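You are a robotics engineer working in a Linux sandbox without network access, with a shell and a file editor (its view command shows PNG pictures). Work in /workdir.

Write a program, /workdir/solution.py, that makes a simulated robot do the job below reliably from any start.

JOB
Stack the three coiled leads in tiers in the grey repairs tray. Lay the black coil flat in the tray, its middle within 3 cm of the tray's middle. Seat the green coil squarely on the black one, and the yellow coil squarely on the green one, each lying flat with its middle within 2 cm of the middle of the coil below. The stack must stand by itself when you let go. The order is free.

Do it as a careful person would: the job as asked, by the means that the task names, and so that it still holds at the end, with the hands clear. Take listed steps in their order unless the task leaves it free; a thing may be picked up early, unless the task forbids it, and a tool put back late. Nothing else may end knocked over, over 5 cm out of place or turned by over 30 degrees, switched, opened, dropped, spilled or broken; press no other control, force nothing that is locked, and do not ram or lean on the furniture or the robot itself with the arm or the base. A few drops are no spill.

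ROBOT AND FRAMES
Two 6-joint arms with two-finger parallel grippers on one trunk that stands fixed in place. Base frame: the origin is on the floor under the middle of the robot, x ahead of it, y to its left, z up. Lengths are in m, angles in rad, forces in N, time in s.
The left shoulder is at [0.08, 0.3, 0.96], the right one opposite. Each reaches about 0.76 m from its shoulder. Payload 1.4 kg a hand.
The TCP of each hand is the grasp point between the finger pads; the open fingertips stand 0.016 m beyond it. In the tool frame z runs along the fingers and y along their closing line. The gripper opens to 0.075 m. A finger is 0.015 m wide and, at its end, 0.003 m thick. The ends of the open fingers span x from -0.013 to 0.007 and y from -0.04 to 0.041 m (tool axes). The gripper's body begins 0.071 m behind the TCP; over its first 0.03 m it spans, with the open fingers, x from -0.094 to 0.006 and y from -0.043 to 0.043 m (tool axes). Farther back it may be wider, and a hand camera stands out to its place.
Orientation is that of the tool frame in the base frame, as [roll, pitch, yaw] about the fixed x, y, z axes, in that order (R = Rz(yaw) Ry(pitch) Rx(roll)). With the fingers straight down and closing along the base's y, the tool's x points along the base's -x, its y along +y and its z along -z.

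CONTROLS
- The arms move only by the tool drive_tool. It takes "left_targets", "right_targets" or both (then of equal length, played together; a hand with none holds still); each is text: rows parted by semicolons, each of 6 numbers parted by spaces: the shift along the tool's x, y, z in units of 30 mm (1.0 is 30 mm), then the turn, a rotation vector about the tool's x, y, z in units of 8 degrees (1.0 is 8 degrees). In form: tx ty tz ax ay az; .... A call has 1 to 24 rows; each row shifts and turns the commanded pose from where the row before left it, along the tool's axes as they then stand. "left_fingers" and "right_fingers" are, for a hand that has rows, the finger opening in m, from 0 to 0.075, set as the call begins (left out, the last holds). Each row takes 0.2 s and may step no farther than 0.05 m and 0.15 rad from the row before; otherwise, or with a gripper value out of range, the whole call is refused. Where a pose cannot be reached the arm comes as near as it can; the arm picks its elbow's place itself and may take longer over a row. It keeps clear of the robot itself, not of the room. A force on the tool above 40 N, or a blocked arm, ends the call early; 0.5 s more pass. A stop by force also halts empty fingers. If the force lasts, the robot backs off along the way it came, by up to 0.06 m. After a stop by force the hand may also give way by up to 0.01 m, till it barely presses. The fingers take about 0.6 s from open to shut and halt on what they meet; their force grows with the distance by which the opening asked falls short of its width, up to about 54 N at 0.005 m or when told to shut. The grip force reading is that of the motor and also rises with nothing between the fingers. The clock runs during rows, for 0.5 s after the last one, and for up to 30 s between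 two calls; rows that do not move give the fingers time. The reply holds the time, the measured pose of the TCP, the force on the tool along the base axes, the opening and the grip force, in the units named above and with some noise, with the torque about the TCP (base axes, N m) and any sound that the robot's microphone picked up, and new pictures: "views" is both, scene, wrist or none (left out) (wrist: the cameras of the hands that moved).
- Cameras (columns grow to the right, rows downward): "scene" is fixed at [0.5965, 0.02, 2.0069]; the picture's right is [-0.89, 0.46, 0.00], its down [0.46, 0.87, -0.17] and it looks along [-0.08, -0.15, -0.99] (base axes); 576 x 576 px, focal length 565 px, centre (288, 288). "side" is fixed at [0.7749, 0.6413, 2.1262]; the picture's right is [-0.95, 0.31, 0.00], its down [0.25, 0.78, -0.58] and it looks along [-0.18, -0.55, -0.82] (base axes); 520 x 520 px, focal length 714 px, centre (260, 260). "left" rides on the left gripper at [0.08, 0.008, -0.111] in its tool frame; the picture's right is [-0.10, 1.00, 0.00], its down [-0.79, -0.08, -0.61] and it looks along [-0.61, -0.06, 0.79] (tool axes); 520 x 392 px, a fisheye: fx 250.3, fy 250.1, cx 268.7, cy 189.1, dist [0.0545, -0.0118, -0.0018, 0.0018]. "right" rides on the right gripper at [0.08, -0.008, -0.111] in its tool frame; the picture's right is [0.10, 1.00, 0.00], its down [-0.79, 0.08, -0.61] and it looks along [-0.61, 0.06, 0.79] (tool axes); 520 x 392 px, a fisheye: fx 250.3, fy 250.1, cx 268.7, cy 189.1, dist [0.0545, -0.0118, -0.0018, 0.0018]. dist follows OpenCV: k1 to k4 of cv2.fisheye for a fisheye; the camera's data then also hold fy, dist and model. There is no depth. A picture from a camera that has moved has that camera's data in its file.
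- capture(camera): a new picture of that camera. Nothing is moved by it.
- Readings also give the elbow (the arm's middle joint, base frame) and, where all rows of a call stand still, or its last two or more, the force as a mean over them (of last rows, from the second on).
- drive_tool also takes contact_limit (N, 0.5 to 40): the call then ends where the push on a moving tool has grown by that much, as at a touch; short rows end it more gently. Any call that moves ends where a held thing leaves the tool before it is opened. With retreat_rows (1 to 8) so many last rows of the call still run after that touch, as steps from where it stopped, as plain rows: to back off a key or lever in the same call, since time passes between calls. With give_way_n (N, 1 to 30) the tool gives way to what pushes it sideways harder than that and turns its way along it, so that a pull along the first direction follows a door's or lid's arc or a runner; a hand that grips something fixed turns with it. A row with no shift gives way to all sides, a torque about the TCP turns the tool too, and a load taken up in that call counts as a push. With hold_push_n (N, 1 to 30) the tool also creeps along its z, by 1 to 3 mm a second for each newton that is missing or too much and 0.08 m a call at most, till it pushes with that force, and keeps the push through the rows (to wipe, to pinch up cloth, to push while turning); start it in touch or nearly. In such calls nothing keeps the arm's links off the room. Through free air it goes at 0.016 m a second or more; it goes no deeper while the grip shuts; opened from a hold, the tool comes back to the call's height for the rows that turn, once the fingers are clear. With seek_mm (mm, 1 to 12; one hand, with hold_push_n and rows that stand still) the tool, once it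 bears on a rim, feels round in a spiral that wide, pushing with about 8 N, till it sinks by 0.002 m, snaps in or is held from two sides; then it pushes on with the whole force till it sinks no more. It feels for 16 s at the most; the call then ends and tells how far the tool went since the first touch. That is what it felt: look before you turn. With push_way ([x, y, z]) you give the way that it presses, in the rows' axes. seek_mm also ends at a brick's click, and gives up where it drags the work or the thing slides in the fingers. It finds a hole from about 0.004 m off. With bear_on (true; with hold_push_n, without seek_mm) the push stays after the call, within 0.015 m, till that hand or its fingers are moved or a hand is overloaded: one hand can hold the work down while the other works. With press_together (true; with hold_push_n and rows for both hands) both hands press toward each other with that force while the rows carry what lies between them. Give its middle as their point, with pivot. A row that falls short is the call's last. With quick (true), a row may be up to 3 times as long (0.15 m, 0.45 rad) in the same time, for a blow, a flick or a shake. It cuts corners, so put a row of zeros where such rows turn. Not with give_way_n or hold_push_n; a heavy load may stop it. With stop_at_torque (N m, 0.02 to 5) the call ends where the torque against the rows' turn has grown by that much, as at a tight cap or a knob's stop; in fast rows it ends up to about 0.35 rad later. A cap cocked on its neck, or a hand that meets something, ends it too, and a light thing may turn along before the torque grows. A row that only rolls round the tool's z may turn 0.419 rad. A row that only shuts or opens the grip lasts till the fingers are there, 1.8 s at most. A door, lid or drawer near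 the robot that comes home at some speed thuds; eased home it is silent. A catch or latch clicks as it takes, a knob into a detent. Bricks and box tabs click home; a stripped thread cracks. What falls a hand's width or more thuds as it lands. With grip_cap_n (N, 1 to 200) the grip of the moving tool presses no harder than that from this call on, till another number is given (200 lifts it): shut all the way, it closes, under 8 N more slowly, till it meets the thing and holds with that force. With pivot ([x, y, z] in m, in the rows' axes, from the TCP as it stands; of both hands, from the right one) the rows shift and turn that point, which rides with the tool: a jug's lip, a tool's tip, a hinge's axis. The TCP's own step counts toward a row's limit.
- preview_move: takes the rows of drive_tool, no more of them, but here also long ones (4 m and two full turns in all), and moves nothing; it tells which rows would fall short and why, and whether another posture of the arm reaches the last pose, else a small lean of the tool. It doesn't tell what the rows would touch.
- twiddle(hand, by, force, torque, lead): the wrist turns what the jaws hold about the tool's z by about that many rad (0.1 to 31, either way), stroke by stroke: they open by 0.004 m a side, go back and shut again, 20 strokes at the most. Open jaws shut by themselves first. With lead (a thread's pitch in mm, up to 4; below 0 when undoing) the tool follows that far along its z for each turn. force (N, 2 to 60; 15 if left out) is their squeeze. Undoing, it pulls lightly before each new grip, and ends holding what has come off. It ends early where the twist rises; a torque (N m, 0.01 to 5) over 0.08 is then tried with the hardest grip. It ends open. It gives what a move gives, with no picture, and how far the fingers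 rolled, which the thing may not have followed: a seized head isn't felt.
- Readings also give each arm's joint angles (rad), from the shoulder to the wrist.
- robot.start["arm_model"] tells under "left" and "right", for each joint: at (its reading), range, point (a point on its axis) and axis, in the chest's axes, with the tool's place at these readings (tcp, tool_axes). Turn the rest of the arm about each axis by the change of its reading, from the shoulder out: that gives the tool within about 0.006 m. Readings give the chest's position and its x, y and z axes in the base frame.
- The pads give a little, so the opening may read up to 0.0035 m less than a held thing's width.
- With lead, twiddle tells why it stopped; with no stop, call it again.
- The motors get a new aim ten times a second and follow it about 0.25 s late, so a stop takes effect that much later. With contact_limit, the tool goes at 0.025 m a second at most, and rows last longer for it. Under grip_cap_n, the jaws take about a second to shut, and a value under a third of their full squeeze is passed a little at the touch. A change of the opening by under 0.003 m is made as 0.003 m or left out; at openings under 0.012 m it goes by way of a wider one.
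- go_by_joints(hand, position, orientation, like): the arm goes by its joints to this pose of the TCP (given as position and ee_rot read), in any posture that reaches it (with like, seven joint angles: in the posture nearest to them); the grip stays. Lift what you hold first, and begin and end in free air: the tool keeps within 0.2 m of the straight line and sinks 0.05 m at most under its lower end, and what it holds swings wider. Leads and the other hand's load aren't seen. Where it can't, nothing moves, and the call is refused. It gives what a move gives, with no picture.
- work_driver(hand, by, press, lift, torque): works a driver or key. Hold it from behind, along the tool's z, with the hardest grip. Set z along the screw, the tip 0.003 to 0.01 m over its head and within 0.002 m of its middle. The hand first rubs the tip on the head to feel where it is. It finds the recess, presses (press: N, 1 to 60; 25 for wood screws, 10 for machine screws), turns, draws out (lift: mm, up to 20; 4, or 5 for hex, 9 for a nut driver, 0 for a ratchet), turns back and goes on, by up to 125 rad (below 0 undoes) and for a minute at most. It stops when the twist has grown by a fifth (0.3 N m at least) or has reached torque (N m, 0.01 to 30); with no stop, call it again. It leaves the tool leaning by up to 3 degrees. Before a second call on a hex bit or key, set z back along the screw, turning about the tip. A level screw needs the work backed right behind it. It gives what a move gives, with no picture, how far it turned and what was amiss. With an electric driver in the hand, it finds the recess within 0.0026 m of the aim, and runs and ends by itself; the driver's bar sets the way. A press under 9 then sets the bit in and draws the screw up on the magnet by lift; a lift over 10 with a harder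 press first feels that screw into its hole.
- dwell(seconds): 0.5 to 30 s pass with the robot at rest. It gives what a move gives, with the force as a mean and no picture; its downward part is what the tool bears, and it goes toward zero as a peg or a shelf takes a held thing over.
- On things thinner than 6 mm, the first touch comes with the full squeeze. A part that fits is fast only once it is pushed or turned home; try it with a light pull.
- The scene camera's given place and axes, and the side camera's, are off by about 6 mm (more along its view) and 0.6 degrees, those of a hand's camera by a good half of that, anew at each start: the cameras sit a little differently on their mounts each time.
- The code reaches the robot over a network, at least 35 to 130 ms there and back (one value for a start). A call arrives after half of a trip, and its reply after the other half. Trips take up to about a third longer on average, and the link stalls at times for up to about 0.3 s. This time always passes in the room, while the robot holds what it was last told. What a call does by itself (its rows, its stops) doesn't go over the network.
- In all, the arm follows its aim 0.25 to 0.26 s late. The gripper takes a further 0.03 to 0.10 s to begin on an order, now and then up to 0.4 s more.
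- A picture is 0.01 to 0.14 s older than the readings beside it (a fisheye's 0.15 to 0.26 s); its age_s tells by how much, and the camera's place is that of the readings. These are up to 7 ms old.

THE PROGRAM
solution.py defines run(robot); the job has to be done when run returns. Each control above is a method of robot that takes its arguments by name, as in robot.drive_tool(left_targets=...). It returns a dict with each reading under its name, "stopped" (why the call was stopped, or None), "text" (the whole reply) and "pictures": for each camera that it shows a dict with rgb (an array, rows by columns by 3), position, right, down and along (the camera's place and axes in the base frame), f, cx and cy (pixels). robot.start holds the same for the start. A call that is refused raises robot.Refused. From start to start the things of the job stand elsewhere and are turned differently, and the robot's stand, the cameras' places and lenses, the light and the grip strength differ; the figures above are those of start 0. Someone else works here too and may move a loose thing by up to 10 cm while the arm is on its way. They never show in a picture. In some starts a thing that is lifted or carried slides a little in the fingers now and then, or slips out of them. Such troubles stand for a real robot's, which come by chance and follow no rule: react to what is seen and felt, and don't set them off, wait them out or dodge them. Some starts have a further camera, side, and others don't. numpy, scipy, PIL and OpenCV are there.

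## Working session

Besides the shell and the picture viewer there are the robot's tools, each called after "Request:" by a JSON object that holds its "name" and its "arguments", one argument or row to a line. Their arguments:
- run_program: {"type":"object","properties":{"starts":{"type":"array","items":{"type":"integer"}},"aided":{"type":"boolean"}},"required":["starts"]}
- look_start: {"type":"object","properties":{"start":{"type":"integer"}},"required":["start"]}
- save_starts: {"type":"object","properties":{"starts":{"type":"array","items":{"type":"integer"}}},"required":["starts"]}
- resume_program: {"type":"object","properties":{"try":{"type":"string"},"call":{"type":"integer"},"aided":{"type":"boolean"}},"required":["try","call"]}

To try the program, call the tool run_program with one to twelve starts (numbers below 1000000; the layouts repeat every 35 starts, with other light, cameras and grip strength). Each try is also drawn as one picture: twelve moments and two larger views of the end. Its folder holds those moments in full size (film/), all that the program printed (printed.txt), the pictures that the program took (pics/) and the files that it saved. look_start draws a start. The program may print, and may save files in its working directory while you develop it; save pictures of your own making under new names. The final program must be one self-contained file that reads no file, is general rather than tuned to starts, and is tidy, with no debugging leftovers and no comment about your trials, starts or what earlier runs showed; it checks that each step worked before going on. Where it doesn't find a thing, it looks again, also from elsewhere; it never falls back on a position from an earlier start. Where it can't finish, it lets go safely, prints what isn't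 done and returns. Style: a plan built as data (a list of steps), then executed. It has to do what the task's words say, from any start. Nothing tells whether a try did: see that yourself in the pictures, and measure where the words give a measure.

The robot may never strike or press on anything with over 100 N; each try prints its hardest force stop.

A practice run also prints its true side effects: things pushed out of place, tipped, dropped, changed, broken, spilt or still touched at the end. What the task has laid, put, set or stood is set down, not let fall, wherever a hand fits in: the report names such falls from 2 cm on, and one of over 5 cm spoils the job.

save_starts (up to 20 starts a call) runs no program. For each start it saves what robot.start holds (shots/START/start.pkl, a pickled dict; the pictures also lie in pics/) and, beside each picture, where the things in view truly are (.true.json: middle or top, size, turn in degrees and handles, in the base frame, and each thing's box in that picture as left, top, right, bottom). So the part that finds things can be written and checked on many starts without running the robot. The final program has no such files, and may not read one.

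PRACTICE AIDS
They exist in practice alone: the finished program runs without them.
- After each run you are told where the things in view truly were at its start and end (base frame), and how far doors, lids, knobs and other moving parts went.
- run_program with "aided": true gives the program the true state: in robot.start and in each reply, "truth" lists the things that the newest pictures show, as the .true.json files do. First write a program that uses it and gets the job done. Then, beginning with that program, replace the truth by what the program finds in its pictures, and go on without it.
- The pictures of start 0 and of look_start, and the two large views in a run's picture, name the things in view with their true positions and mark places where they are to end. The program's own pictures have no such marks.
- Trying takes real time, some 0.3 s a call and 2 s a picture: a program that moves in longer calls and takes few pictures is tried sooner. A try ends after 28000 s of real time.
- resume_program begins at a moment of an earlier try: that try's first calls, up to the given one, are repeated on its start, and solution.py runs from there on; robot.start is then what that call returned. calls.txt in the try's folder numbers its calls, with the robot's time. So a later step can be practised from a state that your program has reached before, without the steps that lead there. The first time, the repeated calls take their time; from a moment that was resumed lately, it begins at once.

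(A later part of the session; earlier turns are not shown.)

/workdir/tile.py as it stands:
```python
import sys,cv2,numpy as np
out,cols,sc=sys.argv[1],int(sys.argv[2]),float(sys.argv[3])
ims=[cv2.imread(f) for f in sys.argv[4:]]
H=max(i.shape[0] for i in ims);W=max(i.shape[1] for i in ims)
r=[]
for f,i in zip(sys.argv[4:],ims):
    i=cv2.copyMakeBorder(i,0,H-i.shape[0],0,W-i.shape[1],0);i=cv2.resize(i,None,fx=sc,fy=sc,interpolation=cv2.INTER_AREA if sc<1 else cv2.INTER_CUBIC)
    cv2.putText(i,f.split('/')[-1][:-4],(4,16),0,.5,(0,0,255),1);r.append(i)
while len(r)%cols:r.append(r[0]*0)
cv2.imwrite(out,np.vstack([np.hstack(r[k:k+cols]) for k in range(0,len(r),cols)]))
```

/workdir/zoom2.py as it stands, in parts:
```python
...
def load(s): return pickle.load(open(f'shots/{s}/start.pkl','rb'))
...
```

```bash
cd /workdir; mkdir -p src; cat > src/a_head.py <<'E'
import cv2
import numpy as np
from scipy.optimize import least_squares
from scipy.spatial.transform import Rotation

rad = np.radians
UP = np.array([0.0, 0.0, 1.0])
E
cat > src/b_arm.py <<'E'


# ---------------------------------------------------------------- arms

ARM_BASE = {"left": np.array([0.06, 0.3, 0.96]), "right": np.array([0.06, -0.3, 0.96])}
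SHOULDER_OUT, UPPER_ARM, WRIST_LINK = 0.02, 0.264, 0.074
FOREARM, FOREARM_BEND = np.hypot(0.245, 0.06), np.arctan2(0.06, 0.245)
WRIST_TO_TCP = np.array([0.044, 0.0, 0.1663])
TOOL_AT_ZERO = np.array([[0.0, 0.0, 1.0], [0.0, 1.0, 0.0], [-1.0, 0.0, 0.0]])
JOINT_LOW = np.array([-2.5, -1.5, FOREARM_BEND + 0.12, -1.52, -1.52, -2.04])
JOINT_HIGH = np.array([2.5, 2.0, 3.0, 1.52, 1.52, 2.04])
FRICTION_LAG = np.array([0.0035, 0.0105, 0.008, 0.0065, 0.006, 0.005])


def turn(axis, angle):
    """Rotation matrix about the coordinate axis 0, 1 or 2."""
    c, s = np.cos(angle), np.sin(angle)
    i, j = (axis + 1) % 3, (axis + 2) % 3
    m = np.eye(3)
    m[i, i], m[i, j], m[j, i], m[j, j] = c, -s, s, c
    return m


def rotvec(matrix):
    return Rotation.from_matrix(matrix).as_rotvec()


def rotation(vector):
    return Rotation.from_rotvec(vector).as_matrix()


def unit(v):
    return v / max(np.linalg.norm(v), 1e-9)


def tool_axes(yaw, pitch, lean=0.0):
    """Fingers down, pitched about their closing line, that line leaned, all turned by yaw."""
    return turn(2, yaw) @ turn(0, lean) @ turn(1, -pitch) @ np.diag([-1.0, 1.0, -1.0])


def joints_for(hand, p, R):
    """Joint angles for a tool pose; beyond reach the elbow comes out straight."""
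    w = p - R @ WRIST_TO_TCP - ARM_BASE[hand]
    swing = np.arctan2(w[1], w[0])
    m = turn(2, -swing) @ R @ TOOL_AT_ZERO.T
    pitch = np.arctan2(-m[2, 0], m[0, 0])
    x = np.hypot(w[0], w[1]) - SHOULDER_OUT - WRIST_LINK * np.cos(pitch)
    z = w[2] + WRIST_LINK * np.sin(pitch)
    cosine = (x * x + z * z - UPPER_ARM ** 2 - FOREARM ** 2) / (2 * UPPER_ARM * FOREARM)
    bend = np.arccos(min(1.0, max(-1.0, cosine)))
    lift = np.arctan2(x, z) - np.arctan2(FOREARM * np.sin(bend), UPPER_ARM + FOREARM * np.cos(bend))
    elbow = bend + FOREARM_BEND
    return np.array([swing, lift, elbow, pitch - lift - elbow + np.pi / 2,
                     np.arcsin(min(1.0, max(-1.0, m[1, 0]))), np.arctan2(-m[1, 2], m[1, 1])])


def pose_for(hand, q):
    """Tool pose at the given joint angles."""
    fore = q[1] + q[2] - FOREARM_BEND
    pitch = q[1] + q[2] + q[3] - np.pi / 2
    x = SHOULDER_OUT + UPPER_ARM * np.sin(q[1]) + FOREARM * np.sin(fore) + WRIST_LINK * np.cos(pitch)
    z = UPPER_ARM * np.cos(q[1]) + FOREARM * np.cos(fore) - WRIST_LINK * np.sin(pitch)
    R = turn(2, q[0]) @ turn(1, pitch) @ turn(2, q[4]) @ turn(0, q[5]) @ TOOL_AT_ZERO
    return ARM_BASE[hand] + turn(2, q[0]) @ [x, 0.0, z] + R @ WRIST_TO_TCP, R


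def slack(hand, p, R):
    """How far (rad) the tightest joint stays from its end; below zero the pose is out of reach."""
    q = joints_for(hand, p, R)
    return min((q - JOINT_LOW).min(), (JOINT_HIGH - q).min())


def between(a, b, step, step_turn=0.11):
    """Poses on the straight way from pose a (left out) to pose b."""
    twist = rotvec(a[1].T @ b[1])
    n = max(1, int(np.ceil(max(np.linalg.norm(b[0] - a[0]) / step, np.linalg.norm(twist) / step_turn))))
    return [(a[0] + (b[0] - a[0]) * k / n, a[1] @ rotation(twist * k / n)) for k in range(1, n + 1)]


class Arm:
    """One arm, driven so that its readings (not its command) arrive at the poses asked for."""

    def __init__(self, robot, hand):
        self.robot, self.hand = robot, hand
        self.take(robot.start)
        self.aim = self.pose
        self.trim = np.zeros(6)

    def take(self, reply):
        self.pose = (np.array(reply[self.hand + "_position"], float),
                     Rotation.from_euler("xyz", reply[self.hand + "_ee_rot"]).as_matrix())
        self.force = np.array(reply[self.hand + "_force"], float)
        self.opening = reply[self.hand + "_grip_width"]
        self.squeeze = reply[self.hand + "_grip_force"]

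    def send(self, aims, fingers=None, **options):
        """Command a run of poses. False if it was stopped or fell short."""
        poses = [self.aim]
        for aim in aims:
            poses += between(poses[-1], aim, 0.048, 0.145)
        for k in range(0, len(poses) - 1, 24):
            part = poses[k:k + 25]
            rows = [np.r_[a[1].T @ (b[0] - a[0]) / 0.03, rotvec(a[1].T @ b[1]) / rad(8)]
                    for a, b in zip(part, part[1:])]
            options[self.hand + "_targets"] = "; ".join(" ".join("%.5f" % v for v in row) for row in rows)
            if fingers is not None:
                options[self.hand + "_fingers"] = fingers
            reply = self.robot.drive_tool(**options)
            self.take(reply)
            self.aim = part[-1]
            if reply["stopped"] or "out of reach" in reply["text"]:
                self.aim = self.pose
                return False
        return True

    def follow(self, poses, free=True, **options):
        """Go through the poses, each joint led by its friction. In free air the leftover error is learnt."""
        start = at = joints_for(self.hand, *self.pose)
        lead, aims = np.zeros(6), []
        for pose in poses:
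            q = np.clip(joints_for(self.hand, *pose), JOINT_LOW, JOINT_HIGH)
            moves = np.abs(q - at) > 0.002
            lead = np.where(moves, np.sign(q - at) * FRICTION_LAG, lead)
            at = np.where(moves, q, at)
            aims.append(pose_for(self.hand, np.clip(q + lead + self.trim, JOINT_LOW - 0.01, JOINT_HIGH + 0.01)))
        arrived = self.send(aims + aims[-1:], **options)
        if arrived and free:
            missed = np.clip(q - joints_for(self.hand, *self.pose), -0.02, 0.02)
            self.trim = np.clip(self.trim + 0.5 * missed * (at != start), -0.04, 0.04)
        return arrived

    def go(self, *stations, step=0.03, **options):
        """Straight lines through the stations, slowing at the end."""
        poses = [self.pose]
        for station in stations:
            poses += between(poses[-1], station, step)
        return self.follow(poses[1:-1] + between(poses[-2], poses[-1], max(step / 3, 0.005), 0.05), **options)

    def settle(self, pose, within=0.002, tries=3):
        """Small corrections in free air until the reading is at the pose."""
        for _ in range(tries):
            if np.linalg.norm(self.pose[0] - pose[0]) < within:
                break
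            self.go(pose, step=0.006)

    def grip(self, opening, rows=3, **options):
        return self.send([self.aim] * rows, fingers=opening, **options)
E
cat > dbg.py <<'E'

import pickle
np.set_printoptions(precision=4,suppress=True,linewidth=170)
class Spy:
    def __init__(s,r): s.r=r;s.start=r.start;s.Refused=r.Refused;s.log=[];s.truth=r.start.get('truth');s.tag=''
    def __getattr__(s,n):
        f=getattr(s.r,n)
        def g(**k):
            rep=f(**k)
            if rep.get('truth'): s.truth=rep['truth']
            s.log.append((s.tag,n,rep))
            if rep.get('stopped') or 'out of reach' in rep['text']: print('   !!',[l[:170] for l in rep['text'].split('\n') if not l.startswith(('left_','right_','chest','clock','left joints','right joints'))])
            return rep
        return g
    def coils(s): return [t for t in s.truth if t['name']=='coiled lead']
    def show(s,tag='',near=None):
        s.tag=tag;s.capture(camera='scene');cs=s.coils()
        if near is not None: cs=[min(cs,key=lambda t:np.linalg.norm(np.array(t['centre'])-near))]
        print('   TRUTH',tag,[(t['centre'],t.get('yaw'),t.get('tilt')) for t in cs])
        return np.array(cs[0]['centre'])
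    def save(s): pickle.dump(s.log,open('log.pkl','wb'))
def rep(a,goal,tag):
    print('%-8s'%tag,a.pose[0],'err',((a.pose[0]-goal[0])*1e3).round(1),np.degrees(rotvec(a.pose[1]@goal[1].T)).round(1),'F',a.force,'w',a.opening,'trim',(a.trim*1e3).round())
E
cat > e4.py <<'E'
def run(robot):
    r=Spy(robot);a=Arm(r,'right')
    try:
        C=r.show(near=np.array([.83,-.3,.9]))
        a.go((a.pose[0]*[1,1,0]+[0,0,1.0],a.pose[1]))
        for mode,depth,inset in (('top',.010,0),('top',.02,0),('hook',.012,.018)):
            u=unit((C-ARM_BASE['right'])*[1,1,0]);yaw0=np.arctan2(u[1],u[0])
            tip=C-(.058-inset)*u;tip[2]=.931
            for g in range(35,75,2):
                R=turn(2,yaw0)@turn(1,-rad(g))@turn(2,rad(95))@np.diag([-1.,1,-1])
                P=tip-.014*R[:,2]
                if slack('right',P+[0,0,.025],R)>.02: break
            print('====',mode,g,joints_for('right',P,R))
            if mode=='top' and depth<.015: a.go((np.array([.5,-.3,1.02]),R),fingers=0.0)
            G=(P+[0,0,.025],R);a.go(G);rep(a,G,'hover');a.settle(G);rep(a,G,'settle')
            r.tag='hover';r.capture(camera='right')
            for dz in (.01,.0,-depth/2,-depth):
                G=(P+[0,0,dz],R);a.go(G,step=.005,free=dz>0);rep(a,G,'down')
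            r.tag='down';r.capture(camera='right');r.show('down',C)
            G=(G[0]-.03*u,R);a.go(G,step=.008,free=False);rep(a,G,'drag');r.show('drag',C)
            G=(G[0]-.02*u,R);a.go(G,step=.008,free=False);rep(a,G,'drag');r.show('drag',C)
            r.capture(camera='right')
            G=(G[0]+[0,0,.05],R);a.go(G,step=.015);rep(a,G,'up');C=r.show('up',C)
    finally: r.save()
E
cat src/a_head.py src/b_arm.py dbg.py e4.py > solution.py; python3 -c "
from solution import *
q=np.array([.2,.5,1.2,.7,.3,-.4]);print(joints_for('left',*pose_for('left',q)))"
```

```text
[ 0.2  0.5  1.2  0.7  0.3 -0.4]
```

Request:
{"name": "run_program", "arguments": {
  "starts": [18],
  "aided": true
}}

```text
start 18: the program ran to its end; ended at 63 s after 57 calls; force stops 0; side effects: none; picture: runs/006_start18/film.png
truly, at the start (base frame, m): coiled lead middle [0.568, 0.376, 0.915], turned -114.0 degrees; repairs tray top [0.675, 0.05, 0.904], turned -90.0 degrees; coiled lead middle [0.65, -0.193, 0.915], turned -5.0 degrees; coiled lead middle [0.833, -0.298, 0.915], turned -81.0 degrees; offcut of cable middle [0.438, -0.403, 0.883]; case lid middle [0.182, -0.517, 1.06], turned to 0.0 degrees (shut 0.0, open 88.0); foil pack middle [0.26, -0.605, 0.715], turned -80.0 degrees; rear case latch middle [0.271, -0.526, 1.174], turned to -0.0 degrees (shut 0.0, open 80.0); microphone case middle [0.199, -0.596, 1.074], turned -168.0 degrees; manual middle [0.616, -0.57, 0.904], turned -76.0 degrees; channel four level knob middle [0.758, 0.569, 0.944], turned to 110.0 degrees (shut 0.0, open 270.0); remote control middle [0.626, -0.6, 0.915], turned -20.0 degrees; front case latch middle [0.104, -0.562, 1.174], turned to -0.0 degrees (shut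 0.0, open 80.0); channel three level knob middle [0.758, 0.619, 0.944], turned to 160.0 degrees (shut 0.0, open 270.0)
truly, at the end (base frame, m): coiled lead middle [0.568, 0.376, 0.915], turned -114.0 degrees; repairs tray top [0.675, 0.05, 0.904], turned -90.0 degrees; coiled lead middle [0.609, -0.189, 0.915], turned -10.0 degrees; coiled lead middle [0.891, -0.262, 0.915], turned -77.0 degrees; repairs tray middle [0.675, 0.05, 0.925], turned -90.0 degrees; manual middle [0.616, -0.57, 0.904], turned -76.0 degrees; remote control middle [0.626, -0.6, 0.915], turned -20.0 degrees; offcut of cable middle [0.438, -0.403, 0.883]; channel four level knob middle [0.758, 0.569, 0.944], turned to 110.0 degrees (shut 0.0, open 270.0); channel three level knob middle [0.758, 0.619, 0.944], turned to 160.0 degrees (shut 0.0, open 270.0)
truly, parts that move: case lid turns from 0 (shut) to 88 (open) degrees: 0 at the start, 0 to 0 on the way, 0 at the end; rear case latch turns from 0 (shut) to 80 (open) degrees: -0 at the start, -0 to -0 on the way, -0 at the end; channel four level knob turns from 0 (shut) to 270 (open) degrees: 110 at the start, 110 to 110 on the way, 110 at the end; front case latch turns from 0 (shut) to 80 (open) degrees: -0 at the start, -0 to -0 on the way, -0 at the end; channel three level knob turns from 0 (shut) to 270 (open) degrees: 160 at the start, 160 to 160 on the way, 160 at the end
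 0)]
drag     [ 0.794  -0.2689  0.9382] err [ 6.3 -2.3 23.1] [ 0.6 -3.7 -0.7] F [ 8.9  0.7 -0.8] w 0.0 trim [  0.  15. -33.  18.   1.   1.]
   TRUTH drag [([0.889, -0.262, 0.915], -77.0, 0)]
drag     [ 0.7758 -0.2698  0.9372] err [ 8.1 -2.2 22.1] [ 0.5 -3.6 -0.5] F [ 8.9 -0.1  0.3] w 0.0 trim [  0.  15. -33.  18.   1.   1.]
   TRUTH drag [([0.889, -0.262, 0.915], -77.0, 0)]
up       [ 0.7713 -0.2669  0.9635] err [ 3.6  0.7 -1.6] [ 0.2  0.3 -0.1] F [ 7.5  1.  -2.6] w 0.0 trim [ -0.   6. -23.   8.   2.   1.]
   TRUTH up [([0.889, -0.262, 0.915], -77.0, 0)]
==== hook 73 [ 0.1168  1.4918  0.2402  0.1362 -0.0679 -1.6373]
hover    [ 0.8191 -0.2646  0.9374] err [-16.6  -0.2 -22.7] [-0.6  2.2  0.3] F [-1.6  1.1  4. ] w 0.0 trim [ -1.  13. -13.  18.   1.   5.]
settle   [ 0.8194 -0.2659  0.9361] err [-16.3  -1.5 -24. ] [-0.4  1.2  0.1] F [-1.6  0.2  2.9] w 0.0 trim [ -1.  40. -24.  40.   1.  12.]
down     [ 0.8227 -0.2657  0.9346] err [-13.   -1.3 -10.5] [-0.  -0.9 -0.1] F [1.8 0.1 4.8] w 0.0 trim [ -1.  40. -34.  40.   1.  12.]
   !! ['stops so far: 1', 'stopped in row 4 (right hand): the arm was blocked (hand on something outside); the commanded pose is now the measured one']
down     [ 0.826  -0.265   0.9429] err [-9.7 -0.6  7.8] [-0.1 -3.6 -0.3] F [0.9 0.3 0.4] w 0.0 trim [ -1.  40. -34.  40.   1.  12.]
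   !! ['stops so far: 2', 'stopped in row 7 (right hand): the arm was blocked (hand on something outside); the commanded pose is now the measured one']
down     [ 0.8272 -0.2654  0.9439] err [-8.5 -1.  14.8] [-0.  -4.8 -0.1] F [0.8 0.5 0.6] w 0.0 trim [ -1.  40. -34.  40.   1.  12.]
   !! ['stops so far: 3', 'stopped in row 8 (right hand): the arm was blocked (hand on something outside); the commanded pose is now the measured one']
down     [ 0.8266 -0.265   0.9391] err [-9.1 -0.6 16. ] [ 0.3 -4.7 -0.1] F [-3.4 -0.3  0.3] w 0.0 trim [ -1.  40. -34.  40.   1.  12.]
   TRUTH down [([0.893, -0.262, 0.915], -77.0, 0)]
drag     [ 0.8112 -0.2641  0.9367] err [ 5.5  1.7 13.6] [ 1.1 -2.9 -0.1] F [16.1  1.9  0.5] w 0.0 trim [ -1.  40. -34.  40.   1.  12.]
   TRUTH drag [([0.892, -0.262, 0.915], -77.0, 0)]
drag     [ 0.7911 -0.268   0.9294] err [ 5.4 -1.3  6.3] [ 1.3 -1.4 -0.6] F [11.8  1.3  0.2] w 0.0 trim [ -1.  40. -34.  40.   1.  12.]
   TRUTH drag [([0.891, -0.262, 0.915], -77.0, 0)]
up       [ 0.7863 -0.2682  0.9403] err [  0.6  -1.5 -32.8] [ 0.6  4.5 -0.2] F [ 0.3 -0.4 -2.7] w 0.0 trim [ -1.  30. -24.  30.  -2.   3.]
   TRUTH up [([0.891, -0.262, 0.915], -77.0, 0)]
```

```bash
cd /workdir; head -26 runs/006_start18/printed.txt | cut -c1-200;  P=runs/006_start18; ls $P/pics | grep 'right.png' | tr '\n' ' '; ls $P/film | tr '\n' ' '
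```

```text
   TRUTH  [([0.833, -0.298, 0.915], -81.0, 0)]
==== top 53 [ 0.0795  1.1347  0.6384  0.4449 -0.0614 -1.6117]
hover    [ 0.7637 -0.2992  0.9698] err [-0.1 -1.   5.4] [ 0.1 -0.3  0.1] F [-9.  -1.6  0.5] w 0.0 trim [-0.  1.  2. -6.  0. -1.]
settle   [ 0.7633 -0.298   0.9666] err [-0.5  0.2  2.2] [-0.   0.1  0. ] F [-4.3  0.  -0.1] w 0.0 trim [ -1.   6. -11.   4.  -0.  -1.]
down     [ 0.7625 -0.2982  0.9412] err [-1.3 -0.  -8.2] [-0.1  0.9  0.1] F [7.8 0.7 0.8] w 0.0 trim [ -1.   3. -17.   5.  -0.  -1.]
down     [ 0.7648 -0.2984  0.939 ] err [ 1.  -0.2 -0.4] [-0.1  0.1  0.1] F [8.8 1.1 1. ] w 0.0 trim [ -1.   3. -17.   5.  -0.  -1.]
down     [ 0.7646 -0.2977  0.9335] err [ 0.8  0.5 -0.9] [ 0.3  0.1 -0.1] F [7.9 0.4 0.4] w 0.0 trim [ -1.   3. -17.   5.  -0.  -1.]
down     [ 0.7642 -0.2982  0.9281] err [ 0.4 -0.  -1.3] [ 0.1 -0.  -0.1] F [ 8.8  1.  -0.1] w 0.0 trim [ -1.   3. -17.   5.  -0.  -1.]
   TRUTH down [([0.889, -0.262, 0.915], -77.0, 0)]
drag     [ 0.7357 -0.2984  0.9274] err [ 1.9 -0.1 -2. ] [0.1 0.3 0. ] F [ 7.9  0.8 -0.5] w 0.0 trim [ -1.   3. -17.   5.  -0.  -1.]
   TRUTH drag [([0.889, -0.262, 0.915], -77.0, 0)]
drag     [ 0.716  -0.2996  0.9275] err [ 2.2 -1.3 -1.9] [-0.   0.1  0. ] F [ 7.3  0.8 -0.2] w 0.0 trim [ -1.   3. -17.   5.  -0.  -1.]
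   TRUTH drag [([0.889, -0.262, 0.915], -77.0, 0)]
up       [ 0.716  -0.2991  0.978 ] err [ 2.2 -0.8 -1.4] [-0.   0.1  0. ] F [-0.4  0.1 -1.9] w 0.0 trim [ 0. -3. -8.  2. -1. -1.]
   TRUTH up [([0.889, -0.262, 0.915], -77.0, 0)]
==== top 73 [ 0.1189  1.3482  0.5285 -0.0084 -0.0699 -1.6366]
hover    [ 0.8169 -0.2661  0.9676] err [-0.8 -0.8  7.5] [-0.2 -0.7 -0.2] F [-9.1 -1.4  1.2] w 0.0 trim [  0.   7. -18.  10.   1.   1.]
settle   [ 0.8178 -0.2654  0.9608] err [ 0.1 -0.1  0.7] [0.1 0.  0.1] F [-6.7 -1.6  0.9] w 0.0 trim [  0.  15. -25.  15.  -1.   1.]
down     [ 0.8166 -0.2662  0.9391] err [-1.1 -0.9 -6. ] [-0.1  0.6 -0.3] F [-5.3 -0.3  0.1] w 0.0 trim [  0.  15. -33.  18.   1.   1.]
down     [ 0.8177 -0.2651  0.9389] err [0.  0.2 3.8] [ 0.  -0.5  0. ] F [ 1.  -0.7  2.6] w 0.0 trim [  0.  15. -33.  18.   1.   1.]
down     [ 0.8189 -0.2648  0.9376] err [ 1.2  0.5 12.5] [ 0.2 -1.5  0. ] F [-0.8  0.   2.4] w 0.0 trim [  0.  15. -33.  18.   1.   1.]
down     [ 0.8207 -0.265   0.936 ] err [ 3.   0.3 20.9] [ 0.3 -2.6 -0. ] F [-6.2  0.   3.3] w 0.0 trim [  0.  15. -33.  18.   1.   1.]
   TRUTH down [([0.889, -0.262, 0.915], -77.0, 0)]
drag     [ 0.794  -0.2689  0.9382] err [ 6.3 -2.3 23.1] [ 0.6 -3.7 -0.7] F [ 8.9  0.7 -0.8] w 0.0 trim [  0.  15. -33.  18.   1.   1.]
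   TRUTH drag [([0.889, -0.262, 0.915], -77.0, 0)]
drag     [ 0.7758 -0.2698  0.9372] err [ 8.1 -2.2 22.1] [ 0.5 -3.6 -0.5] F [ 8.9 -0.1  0.3] w 0.0 trim [  0.  15. -33.  18.   1.   1.]
000_right.png 010_right.png 016_right.png 022_right.png 030_right.png 036_right.png 042_right.png 050_right.png 057_right.png 063_right.png 00_0s.png 01_7s.png 02_18s.png 03_20s.png 04_24s.png 05_35s.png 06_37s.png 07_41s.png 08_52s.png 09_57s.png 10_61s.png 11_63s.png 
```

View /workdir/runs/006_start18/film.png

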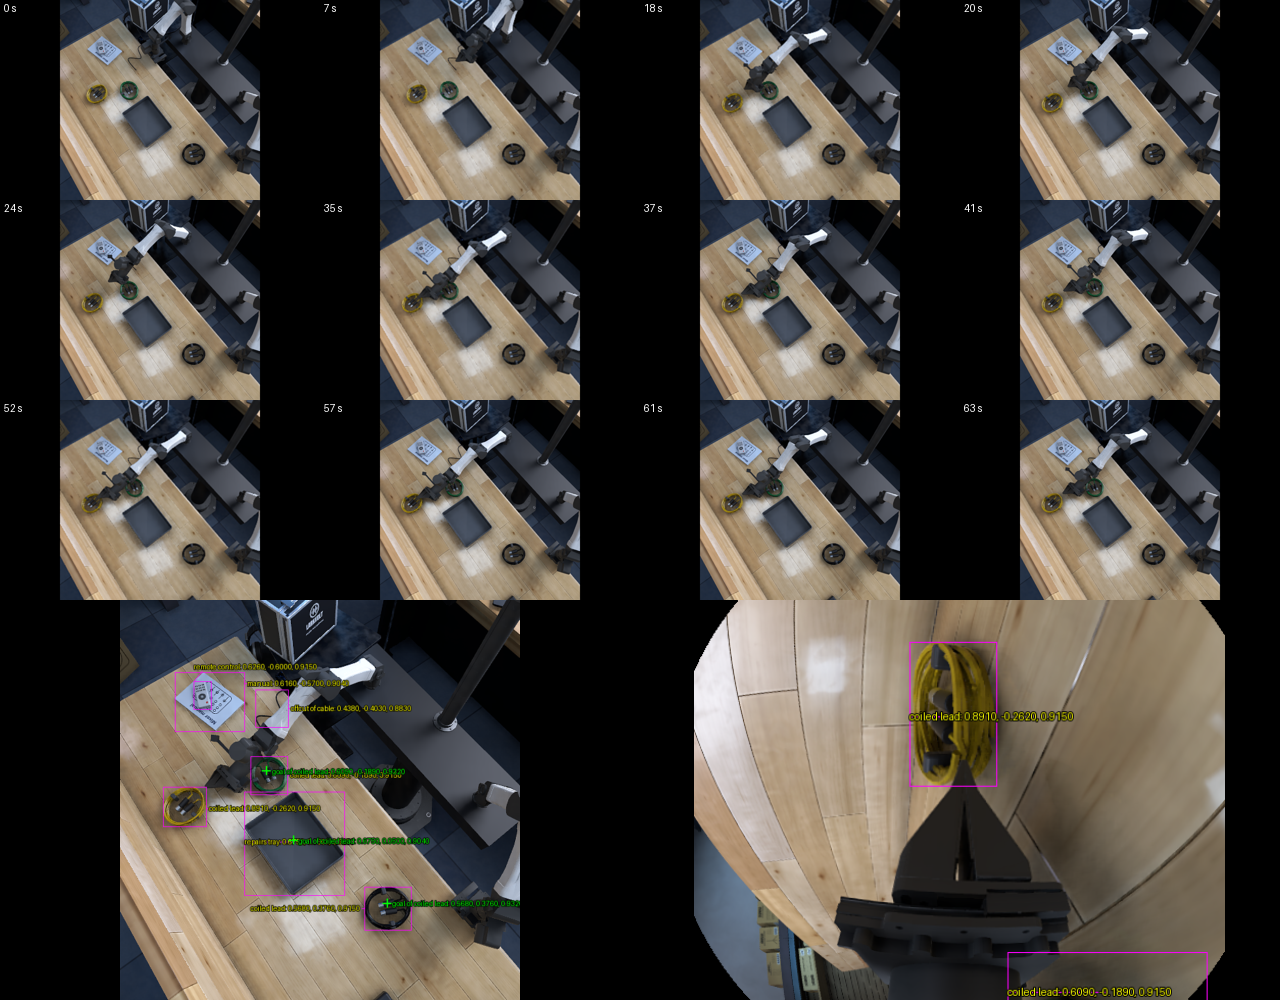

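```bash
cd /workdir; P=runs/006_start18; python3 tile.py v/t.png 3 1 $P/pics/010_right.png $P/pics/016_right.png $P/pics/036_right.png; python3 - <<'E'
import pickle
L=pickle.load(open('/workdir/runs/006_start18/log.pkl','rb'))
for t,n,r in L[:16]:
    print(t,n,r['clock'],r['right_position'],[x['centre'] for x in r.get('truth') or [] if x['name']=='coiled lead'],[l for l in r['text'].split('\n') if not l.startswith(('left','right','chest','clock'))])
E
```

```text
Traceback (most recent call last):
  File "<stdin>", line 4, in <module>
KeyError: 'clock'
```

View /workdir/v/t.png

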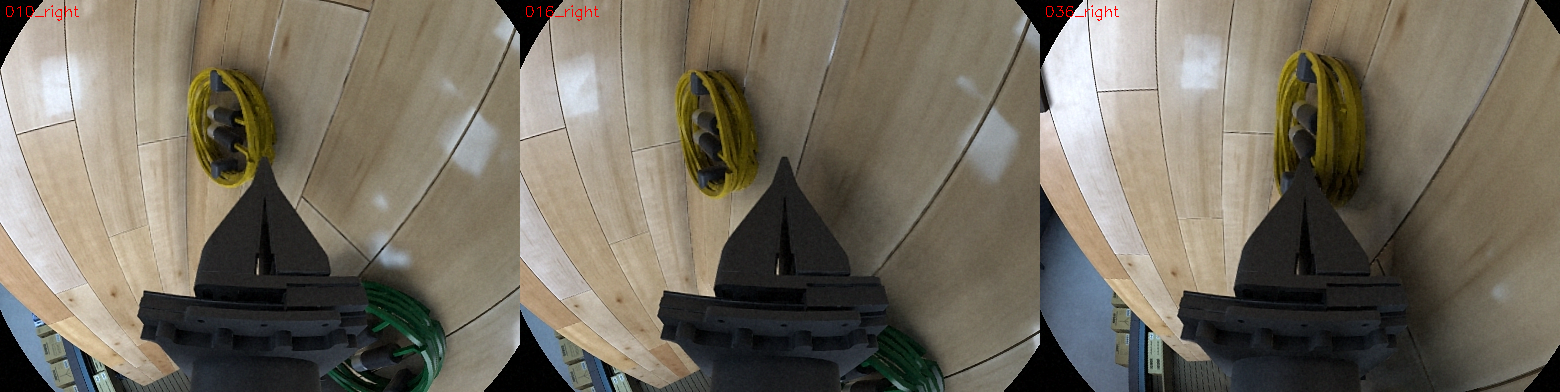

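```bash
cd /workdir; cat >> dbg.py <<'E'
def repq(a,goal,tag):
    q=joints_for(a.hand,*goal);m=joints_for(a.hand,*a.pose);c=joints_for(a.hand,*a.aim)
    print('%-7s'%tag,'err',((a.pose[0]-goal[0])*1e3).round(1),'q-goal',((m-q)*1e3).round()[:4],'aim-q',((c-m)*1e3).round()[:4],'trim',(a.trim*1e3).round()[:4],'F',a.force)
E
cat > e4.py <<'E'
def run(robot):
    r=Spy(robot);a=Arm(r,'right')
    try:
        C=r.show(near=np.array([.83,-.3,.9]))
        a.go((a.pose[0]*[1,1,0]+[0,0,1.0],a.pose[1]))
        first=True
        for mode,depth,inset,g0 in (('top',.010,0,60),('top',.02,0,65),('hook',.012,.018,50),('hook',.015,.02,35)):
          for k in range(3):
            u=unit((C-ARM_BASE['right'])*[1,1,0]);yaw0=np.arctan2(u[1],u[0])
            tip=C-(.058-inset)*u;tip[2]=.931
            for g in range(g0,72,2):
                R=turn(2,yaw0)@turn(1,-rad(g))@turn(2,rad(85))@np.diag([-1.,1,-1])
                P=tip-.014*R[:,2]
                if slack('right',P+[0,0,.025],R)>.1: break
            print('====',mode,g,joints_for('right',P,R))
            if first: a.go((np.array([.5,-.3,1.02]),R),fingers=0.0);first=False
            G=(P+[0,0,.025],R);a.go(G);repq(a,G,'hover')
            C0=C;C=r.show('hover',C)
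            if np.linalg.norm(C-C0)<.003: break
          for k in range(2): a.go(G,step=.006);repq(a,G,'settle')
          r.tag='hover';r.capture(camera='right')
          for dz in (.01,.0,-depth/2,-depth):
                G=(P+[0,0,dz],R);a.go(G,step=.005,free=dz>0);repq(a,G,'down')
          r.tag='down';r.capture(camera='right');r.show('down',C)
          G=(G[0]-.03*u,R);a.go(G,step=.008,free=False);repq(a,G,'drag');r.show('drag',C)
          r.capture(camera='right')
          G=(G[0]+[0,0,.05],R);a.go(G,step=.015);repq(a,G,'up');C=r.show('up',C)
    finally: r.save()
    print('\n'*3000)
E
cat src/a_head.py src/b_arm.py dbg.py e4.py > solution.py
```

```text
(no output)
```

Request:
{"name": "run_program", "arguments": {
  "starts": [19],
  "aided": true
}}

```text
start 19: the program ran to its end; ended at 66 s after 69 calls; force stops 0; side effects: none; picture: runs/007_start19/film.png
truly, at the start (base frame, m): coiled lead middle [0.572, 0.306, 0.915], turned -28.0 degrees; repairs tray top [0.629, -0.05, 0.904], turned -90.0 degrees; coiled lead middle [0.483, -0.313, 0.915], turned 82.0 degrees; coiled lead middle [0.816, -0.291, 0.915], turned 104.0 degrees; case lid middle [0.132, -0.617, 1.06], turned to 0.0 degrees (shut 0.0, open 88.0); offcut of cable middle [0.388, -0.503, 0.883]; microphone case middle [0.149, -0.696, 1.074], turned -168.0 degrees; foil pack middle [0.21, -0.705, 0.715], turned -80.0 degrees; manual middle [0.566, -0.67, 0.904], turned -76.0 degrees; remote control middle [0.576, -0.7, 0.915], turned -20.0 degrees; channel four level knob middle [0.712, 0.469, 0.944], turned to 110.0 degrees (shut 0.0, open 270.0)
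truly, at the end (base frame, m): coiled lead middle [0.572, 0.306, 0.915], turned -28.0 degrees; repairs tray top [0.58, -0.047, 0.904], turned -104.0 degrees; coiled lead middle [0.483, -0.313, 0.915], turned 82.0 degrees; coiled lead middle [0.86, -0.23, 0.915], turned 107.0 degrees; repairs tray middle [0.58, -0.047, 0.925], turned -104.0 degrees; channel four level knob middle [0.712, 0.469, 0.944], turned to 110.0 degrees (shut 0.0, open 270.0)
truly, parts that move: case lid turns from 0 (shut) to 88 (open) degrees: 0 at the start, 0 to 0 on the way, 0 at the end; channel four level knob turns from 0 (shut) to 270 (open) degrees: 110 at the start, 110 to 110 on the way, 110 at the end
```

```bash
cd /workdir; grep -v '^$' $(ls -d runs/*_start19|tail -1)/printed.txt | cut -c1-170 | tr -s ' '
```

```text
 TRUTH [([0.816, -0.291, 0.915], 104.0, 0)]
==== top 60 [ 0.0923 0.95 1.0687 0.0771 -0.0696 -1.4433]
hover err [0.9 0.4 4.1] q-goal [ 1. -0. -10. 4.] aim-q [-4. 12. -1. 2.] trim [ 0. 1. 2. -2.] F [-0.8 0.8 0.3]
 TRUTH hover [([0.86, -0.23, 0.915], 107.0, 0)]
==== top 64 [ 0.1621 1.2172 0.6152 0.1933 -0.0672 -1.4507]
hover err [1.4 1.3 4.4] q-goal [ 1. 17. -47. 25.] aim-q [ 3. -6. 41. -20.] trim [ 0. -7. 12. -12.] F [ 2. -0.9 1.1]
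 TRUTH hover [([0.86, -0.23, 0.915], 107.0, 0)]
settle err [ 0.8 -0.1 1. ] q-goal [ 1. 0. 4. -13.] aim-q [ -1. -18. 16. -6.] trim [ 0. -8. 10. -6.] F [13.8 1.6 -1. ]
settle err [0.3 0.3 4.6] q-goal [-0. -5. -3. 0.] aim-q [ 0. -3. 5. 0.] trim [ 0. -8. 12. -6.] F [-2.5 -0.4 0.4]
down err [-0.7 -1. 7.5] q-goal [ -1. -14. 5. 2.] aim-q [ 1. -4. 15. -15.] trim [ 0. -0. 9. -7.] F [3.4 0.8 1.1]
down err [1.6 0.2 8.4] q-goal [ -1. -15. 19. -30.] aim-q [ 2. 25. -2. 16.] trim [ 0. -0. 9. -7.] F [2.9 0.9 1.4]
down err [ 1.6 -0.1 13. ] q-goal [ -1. -16. 2. -14.] aim-q [ 1. 26. 7. 13.] trim [ 0. -0. 9. -7.] F [-2.6 -0.5 2.7]
down err [ 4.4 0.3 20.3] q-goal [ -1. -17. -1. -38.] aim-q [ 1. 27. 18. 24.] trim [ 0. -0. 9. -7.] F [5.1 1.3 4.2]
 TRUTH down [([0.86, -0.23, 0.915], 107.0, 0)]
drag err [ 6.4 -0. 21.3] q-goal [ -2. -10. -10. -45.] aim-q [ 5. -0. 27. 31.] trim [ 0. -0. 9. -7.] F [7.3 0.5 1. ]
 TRUTH drag [([0.86, -0.23, 0.915], 107.0, 0)]
up err [ 0.2 -1.3 -7.4] q-goal [ -3. 6. 16. -18.] aim-q [ 3. -16. -15. 17.] trim [ 0. -3. 1. 2.] F [ 1.7 1.1 -2.2]
 TRUTH up [([0.86, -0.23, 0.915], 107.0, 0)]
==== top 65 [ 0.1623 1.1996 0.6659 0.1427 -0.068 -1.4518]
hover err [-0.2 0.6 4.4] q-goal [ 1. 2. -21. 18.] aim-q [ -1. 5. 14. -10.] trim [ 0. -4. 11. -7.] F [4.4 0.8 0.4]
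 TRUTH hover [([0.86, -0.23, 0.915], 107.0, 0)]
settle err [0.2 0.9 1. ] q-goal [ 0. 0. -3. 1.] aim-q [ -0. -4. 22. -15.] trim [ 0. -4. 13. -8.] F [3.5 0.1 0.6]
settle err [-0.7 -0.3 -0.7] q-goal [-0. 0. -3. 9.] aim-q [ 1. -4. 24. -17.] trim [ 0. -4. 14. -8.] F [-1.2 0.3 0.1]
down err [ 0.2 -0.1 5.5] q-goal [-0. -4. -8. 7.] aim-q [ 0. -10. 30. -22.] trim [ 0. -2. 18. -12.] F [-5.4 -1.2 0.8]
down err [ 1.9 -0.3 10.8] q-goal [ -1. -15. 13. -30.] aim-q [ 1. 23. 14. 12.] trim [ 0. -2. 18. -12.] F [2. 0.1 3.3]
down err [ 4.8 0.5 22.7] q-goal [ -0. -17. -3. -43.] aim-q [ 0. 26. 29. 25.] trim [ 0. -2. 18. -12.] F [-1.9 -1.1 3.6]
down err [ 6.4 0.8 33.8] q-goal [ -1. -29. -2. -57.] aim-q [ 1. 38. 28. 52.] trim [ 0. -2. 18. -12.] F [-5.3 0.2 4.4]
 TRUTH down [([0.86, -0.23, 0.915], 107.0, 0)]
drag err [ 8.5 0.2 36.3] q-goal [ -1. -25. -6. -76.] aim-q [ 5. 13. 32. 58.] trim [ 0. -2. 18. -12.] F [9.1 1.4 3.8]
 TRUTH drag [([0.86, -0.23, 0.915], 107.0, 0)]
up err [-1.3 -1.4 -7.3] q-goal [-2. 3. 15. -6.] aim-q [ 2. -15. -4. 1.] trim [ 0. -3. 11. -9.] F [ 1.5 -0.3 -2.3]
 TRUTH up [([0.86, -0.23, 0.915], 107.0, 0)]
==== hook 70 [ 0.1608 1.3075 0.5316 0.0817 -0.0691 -1.4583]
hover err [-0.7 -1.1 1.5] q-goal [-1. -5. 1. 8.] aim-q [ -2. 13. 2. -10.] trim [ 1. -0. 10. -13.] F [6.6 1.7 0.7]
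 TRUTH hover [([0.86, -0.23, 0.915], 107.0, 0)]
settle err [-0.6 0.1 -0.5] q-goal [ 1. -4. 6. 2.] aim-q [ -0. 14. 4. -21.] trim [ 1. 1. 10. -13.] F [-3.4 -0.6 1.6]
settle err [0.5 1. 0.4] q-goal [ 2. 7. -14. 3.] aim-q [ -1. 5. 16. -17.] trim [ 1. -2. 17. -13.] F [ 6.2 0.7 -1.5]
down err [-1.3 0.2 -5.3] q-goal [ 1. -8. 30. -14.] aim-q [-0. -5. -4. -6.] trim [ 1. 2. 7. -6.] F [ 6.6 1.7 -0.3]
down err [-1. 0.6 1.7] q-goal [ 1. -12. 17. -4.] aim-q [-0. 24. -1. -9.] trim [ 1. 2. 7. -6.] F [5.8 0.7 2.4]
down err [0.4 0.6 6. ] q-goal [ 1. -7. -1. -2.] aim-q [ -1. 19. 9. -11.] trim [ 1. 2. 7. -6.] F [-1.3 -1. 1.8]
down err [ 2. 1. 13.6] q-goal [ 1. -13. 1. -23.] aim-q [-1. 25. 14. 10.] trim [ 1. 2. 7. -6.] F [-1.3 0.4 3. ]
 TRUTH down [([0.86, -0.23, 0.915], 107.0, 0)]
drag err [ 3.8 1.2 16.1] q-goal [ 1. -8. -7. -34.] aim-q [ 3. -1. 22. 21.] trim [ 1. 2. 7. -6.] F [8.3 0.8 1.1]
 TRUTH drag [([0.86, -0.23, 0.915], 107.0, 0)]
up err [-0.6 -0.2 -7.2] q-goal [ 0. 6. 9. -6.] aim-q [ 0. -15. -10. 7.] trim [ 1. -1. 3. -3.] F [-1. 0.4 -2.1]
 TRUTH up [([0.86, -0.23, 0.915], 107.0, 0)]
==== hook 71 [ 0.1607 1.3152 0.5326 0.0555 -0.0694 -1.4596]
hover err [-0.7 0.1 5.3] q-goal [ 0. -19. 24. -11.] aim-q [ -3. 29. -30. 15.] trim [ 1. 8. -7. 3.] F [6.6 0.8 1. ]
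 TRUTH hover [([0.86, -0.23, 0.915], 107.0, 0)]
settle err [0.4 1.1 1.8] q-goal [ 1. 18. -44. 26.] aim-q [ -1. 1. 28. -17.] trim [ 1. -1. 3. -7.] F [ 1. -0.1 1.2]
settle err [ -0.8 -0. -11.2] q-goal [ -0. -1. 33. -18.] aim-q [ 1. -10. -22. 4.] trim [ 1. -0. -7. 1.] F [12.1 2.6 -1.9]
down err [0.6 0.6 6. ] q-goal [ 0. 2. -23. 14.] aim-q [ 0. -13. 24. -19.] trim [ 1. -1. 3. -6.] F [ 0.4 0.9 -0.5]
down err [-0.1 0.9 4.8] q-goal [ 1. -11. 12. -10.] aim-q [-1. 10. -1. -2.] trim [ 1. -1. 3. -6.] F [1.8 0.9 1.3]
down err [0.5 0.4 3.8] q-goal [ 0. -6. 7. -13.] aim-q [ 0. 15. 4. 0.] trim [ 1. -1. 3. -6.] F [-8.9 -1.4 1.4]
down err [ 1.2 1.1 11.2] q-goal [ 1. -15. 10. -23.] aim-q [-0. 24. 1. 11.] trim [ 1. -1. 3. -6.] F [-4. -0.2 1.9]
 TRUTH down [([0.86, -0.23, 0.915], 107.0, 0)]
drag err [ 3.5 0.5 14.2] q-goal [ 0. -5. -12. -22.] aim-q [ 4. -7. 22. 10.] trim [ 1. -1. 3. -6.] F [6.7 1.2 0.9]
 TRUTH drag [([0.86, -0.23, 0.915], 107.0, 0)]
up err [ 1.1 0.7 -3.5] q-goal [ 0. 11. -9. 1.] aim-q [ 0. -23. 4. 0.] trim [ 1. -7. 7. -6.] F [ 6.4 0.9 -3.6]
 TRUTH up [([0.86, -0.23, 0.915], 107.0, 0)]
```

```bash
cd /workdir; sed -i "s/for dz in (.01,.0,-depth\/2,-depth):/for dz in (.0,-depth):/; s/for k in range(2): a.go(G,step=.006);repq(a,G,'settle')/a.settle(G)/; s/;r.show('down',C)//; s/;repq(a,G,'up')//; s/;repq(a,G,'hover')//; s/;r.show('drag',C)//" e4.py; cat src/a_head.py src/b_arm.py dbg.py e4.py > solution.py
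```

```text
(no output)
```

Request:
{"name": "run_program", "arguments": {
  "starts": [9,3],
  "aided": true
}}

```text
start 9: the program ran to its end; ended at 56 s after 53 calls; force stops 0; side effects: none; picture: runs/008_start9/film.png
truly, at the start (base frame, m): coiled lead middle [0.56, 0.273, 0.915], turned -45.0 degrees; repairs tray top [0.588, 0.0, 0.904], turned -90.0 degrees; coiled lead middle [0.448, -0.24, 0.915], turned -114.0 degrees; coiled lead middle [0.802, -0.353, 0.915], turned -179.0 degrees; case lid middle [0.132, -0.567, 1.06], turned to 0.0 degrees (shut 0.0, open 88.0); rear case latch middle [0.221, -0.576, 1.174], turned to -0.0 degrees (shut 0.0, open 80.0); offcut of cable middle [0.388, -0.453, 0.883]; microphone case middle [0.149, -0.646, 1.074], turned -168.0 degrees; front case latch middle [0.054, -0.612, 1.174], turned to -0.0 degrees (shut 0.0, open 80.0); foil pack middle [0.21, -0.655, 0.715], turned -80.0 degrees; headphone stand middle [0.1, -0.816, 1.056], turned -22.0 degrees; headphones middle [0.1, -0.816, 1.074], turned -22.0 degrees; manual middle [0.566, -0.62, 0.904], turned -76.0 degrees; remote control middle [0.576, -0.65, 0.915], turned -20.0 degrees; channel four level knob middle [0.671, 0.519, 0.944], turned to 110.0 degrees (shut 0.0, open 270.0)
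truly, at the end (base frame, m): coiled lead middle [0.56, 0.273, 0.915], turned -45.0 degrees; repairs tray top [0.588, 0.0, 0.904], turned -90.0 degrees; coiled lead middle [0.448, -0.24, 0.915], turned -114.0 degrees; coiled lead middle [0.764, -0.352, 0.915], turned -177.0 degrees; manual middle [0.566, -0.62, 0.904], turned -76.0 degrees; remote control middle [0.576, -0.65, 0.915], turned -20.0 degrees; offcut of cable middle [0.388, -0.453, 0.883]; repairs tray middle [0.588, 0.0, 0.925], turned -90.0 degrees; channel four level knob middle [0.671, 0.519, 0.944], turned to 110.0 degrees (shut 0.0, open 270.0)
truly, parts that move: case lid turns from 0 (shut) to 88 (open) degrees: 0 at the start, 0 to 0 on the way, 0 at the end; rear case latch turns from 0 (shut) to 80 (open) degrees: -0 at the start, -0 to -0 on the way, -0 at the end; front case latch turns from 0 (shut) to 80 (open) degrees: -0 at the start, -0 to -0 on the way, -0 at the end; channel four level knob turns from 0 (shut) to 270 (open) degrees: 110 at the start, 110 to 110 on the way, 110 at the end

start 3: the program ran to its end; ended at 52 s after 52 calls; force stops 0; side effects: none; picture: runs/008_start3/film.png
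truly, at the start (base frame, m): coiled lead middle [0.604, 0.345, 0.915], turned -35.0 degrees; repairs tray top [0.57, 0.022, 0.904], turned -90.0 degrees; coiled lead middle [0.523, -0.304, 0.915], turned -168.0 degrees; coiled lead middle [0.809, -0.284, 0.915], turned 44.0 degrees; offcut of cable middle [0.438, -0.553, 0.883]; repairs tray middle [0.57, 0.022, 0.925], turned -90.0 degrees; case lid middle [0.182, -0.667, 1.06], turned to 0.0 degrees (shut 0.0, open 88.0); channel four level knob middle [0.653, 0.541, 0.944], turned to 110.0 degrees (shut 0.0, open 270.0)
truly, at the end (base frame, m): coiled lead middle [0.604, 0.345, 0.915], turned -35.0 degrees; repairs tray top [0.57, 0.022, 0.904], turned -90.0 degrees; coiled lead middle [0.523, -0.304, 0.915], turned -168.0 degrees; coiled lead middle [0.777, -0.287, 0.915], turned 45.0 degrees; repairs tray middle [0.57, 0.022, 0.925], turned -90.0 degrees; offcut of cable middle [0.438, -0.553, 0.883]; channel four level knob middle [0.653, 0.541, 0.944], turned to 110.0 degrees (shut 0.0, open 270.0); manual middle [0.616, -0.72, 0.904], turned -76.0 degrees
truly, parts that move: case lid turns from 0 (shut) to 88 (open) degrees: 0 at the start, 0 to 0 on the way, 0 at the end; channel four level knob turns from 0 (shut) to 270 (open) degrees: 110 at the start, 110 to 110 on the way, 110 at the end
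```

```bash
cd /workdir; for s in 9 3; do grep -v '^$' $(ls -d runs/*_start$s|tail -1)/printed.txt | cut -c1-170 | tr -s ' ' | sed 's/trim \[[^]]*\]//; s/q-goal \[[^]]*\]//'; done
```

```text
 TRUTH [([0.802, -0.353, 0.915], -179.0, 0)]
==== top 60 [ 0.011 0.8921 1.1761 0.0277 -0.0712 -1.4423]
 TRUTH hover [([0.802, -0.353, 0.915], -179.0, 0)]
down err [ 1. 0.1 11.3]  aim-q [-1. 25. 4. -0.]  F [1.2 0.1 2. ]
down err [ 3.9 -0.5 20.7]  aim-q [ 0. 32. 7. 17.]  F [-3.7 0. 4. ]
drag err [-0.4 -0.9 -2. ]  aim-q [ 5. -13. 2. -5.]  F [ 8.8 -0.9 -1.7]
 TRUTH up [([0.804, -0.353, 0.915], -179.0, 0)]
==== top 65 [ 0.012 0.8815 1.2769 -0.1499 -0.0753 -1.4483]
 TRUTH hover [([0.804, -0.353, 0.915], -179.0, 0)]
down err [ 2.7 0.2 11.9]  aim-q [ 0. 23. 14. 2.]  F [-0.9 -0.1 2.5]
down err [ 7.5 -0.1 30.2]  aim-q [ 0. 35. 17. 43.]  F [-0.5 -0.6 4. ]
drag err [ 2.9 -0.3 2.2]  aim-q [ 4. -15. 9. 19.]  F [ 5.9 0.1 -1.1]
 TRUTH up [([0.805, -0.353, 0.915], -179.0, 0)]
==== hook 54 [ 0.0066 1.0807 0.7326 0.3872 -0.0628 -1.4378]
 TRUTH hover [([0.805, -0.353, 0.915], -179.0, 0)]
down err [3.7 0.9 9.3]  aim-q [-1. -8. 27. 5.]  F [ 8.2 -0.9 1.3]
down err [ 7.7 1.7 17.2]  aim-q [-2. 19. 19. 38.]  F [-5.6 0.2 3. ]
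drag err [11.4 0.9 20.3]  aim-q [ 0. -6. 24. 59.]  F [ 8.6 -0.4 1.1]
 TRUTH up [([0.785, -0.353, 0.915], -177.0, 0)]
==== hook 49 [ 0.0058 1.0522 0.7193 0.5164 -0.0594 -1.4318]
 TRUTH hover [([0.785, -0.353, 0.915], -177.0, 0)]
down err [4.3 0.7 6.7]  aim-q [ -0. -13. 31. 0.]  F [8.8 0.1 1.2]
down err [ 7.2 1.2 18.7]  aim-q [-0. 8. 14. 32.]  F [ 5.2 -0.1 2.4]
drag err [12.3 2. 20.7]  aim-q [ 0. 1. 14. 69.]  F [ 6.8 -0.6 0.8]
 TRUTH up [([0.764, -0.352, 0.915], -177.0, 0)]
 TRUTH [([0.809, -0.284, 0.915], 44.0, 0)]
==== top 60 [ 0.1028 0.9165 1.131 0.0483 -0.0705 -1.4427]
 TRUTH hover [([0.809, -0.284, 0.915], 44.0, 0)]
down err [0.4 1.6 3.9]  aim-q [-4. 19. 4. 4.]  F [3.6 0.2 2.5]
down err [ 3. -0.3 12.8]  aim-q [-3. 26. 5. 21.]  F [1.3 1. 3.4]
drag err [-0.5 -0.1 -5.1]  aim-q [ 4. -14. 4. -3.]  F [ 6.1 0.1 -1.6]
 TRUTH up [([0.809, -0.284, 0.915], 44.0, 0)]
==== top 65 [ 0.104 0.8952 1.2514 -0.1381 -0.0749 -1.4486]
 TRUTH hover [([0.809, -0.284, 0.915], 44.0, 0)]
down err [0.3 0.2 3.7]  aim-q [ 1. 18. 10. -5.]  F [-0.6 0.9 2. ]
down err [ 4.7 1. 22.1]  aim-q [-1. 31. 12. 33.]  F [1.9 0.7 3.3]
drag err [-0.4 0.5 -5.6]  aim-q [ 4. -18. 5. 4.]  F [ 5.4 0.3 -1.2]
 TRUTH up [([0.808, -0.285, 0.915], 44.0, 0)]
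==== hook 54 [ 0.0975 1.0911 0.7127 0.3968 -0.0627 -1.4379]
 TRUTH hover [([0.808, -0.285, 0.915], 44.0, 0)]
down err [ 2.2 1.5 -0.9]  aim-q [ -2. -11. 8. 8.]  F [4.7 1.3 0.1]
down err [4.4 1.5 9.6]  aim-q [-2. 7. -8. 38.]  F [9.1 1.5 1.1]
drag err [ 9. 2.7 12.9]  aim-q [ 0. -3. 7. 57.]  F [13.5 1.1 -0.5]
 TRUTH up [([0.791, -0.286, 0.915], 45.0, 0)]
==== hook 49 [ 0.0973 1.0891 0.6485 0.5503 -0.059 -1.4322]
 TRUTH hover [([0.791, -0.286, 0.915], 45.0, 0)]
down err [ 1.2 1.5 -2.7]  aim-q [ -1. -14. 8. -4.]  F [7.6 1.4 0.5]
down err [5. 0.6 9.6]  aim-q [-0. -2. 11. 14.]  F [7.9 1.1 1.5]
drag err [11.1 2.1 14.5]  aim-q [ 2. -2. 4. 55.]  F [7.3 1.4 1.1]
 TRUTH up [([0.777, -0.287, 0.915], 45.0, 0)]
```

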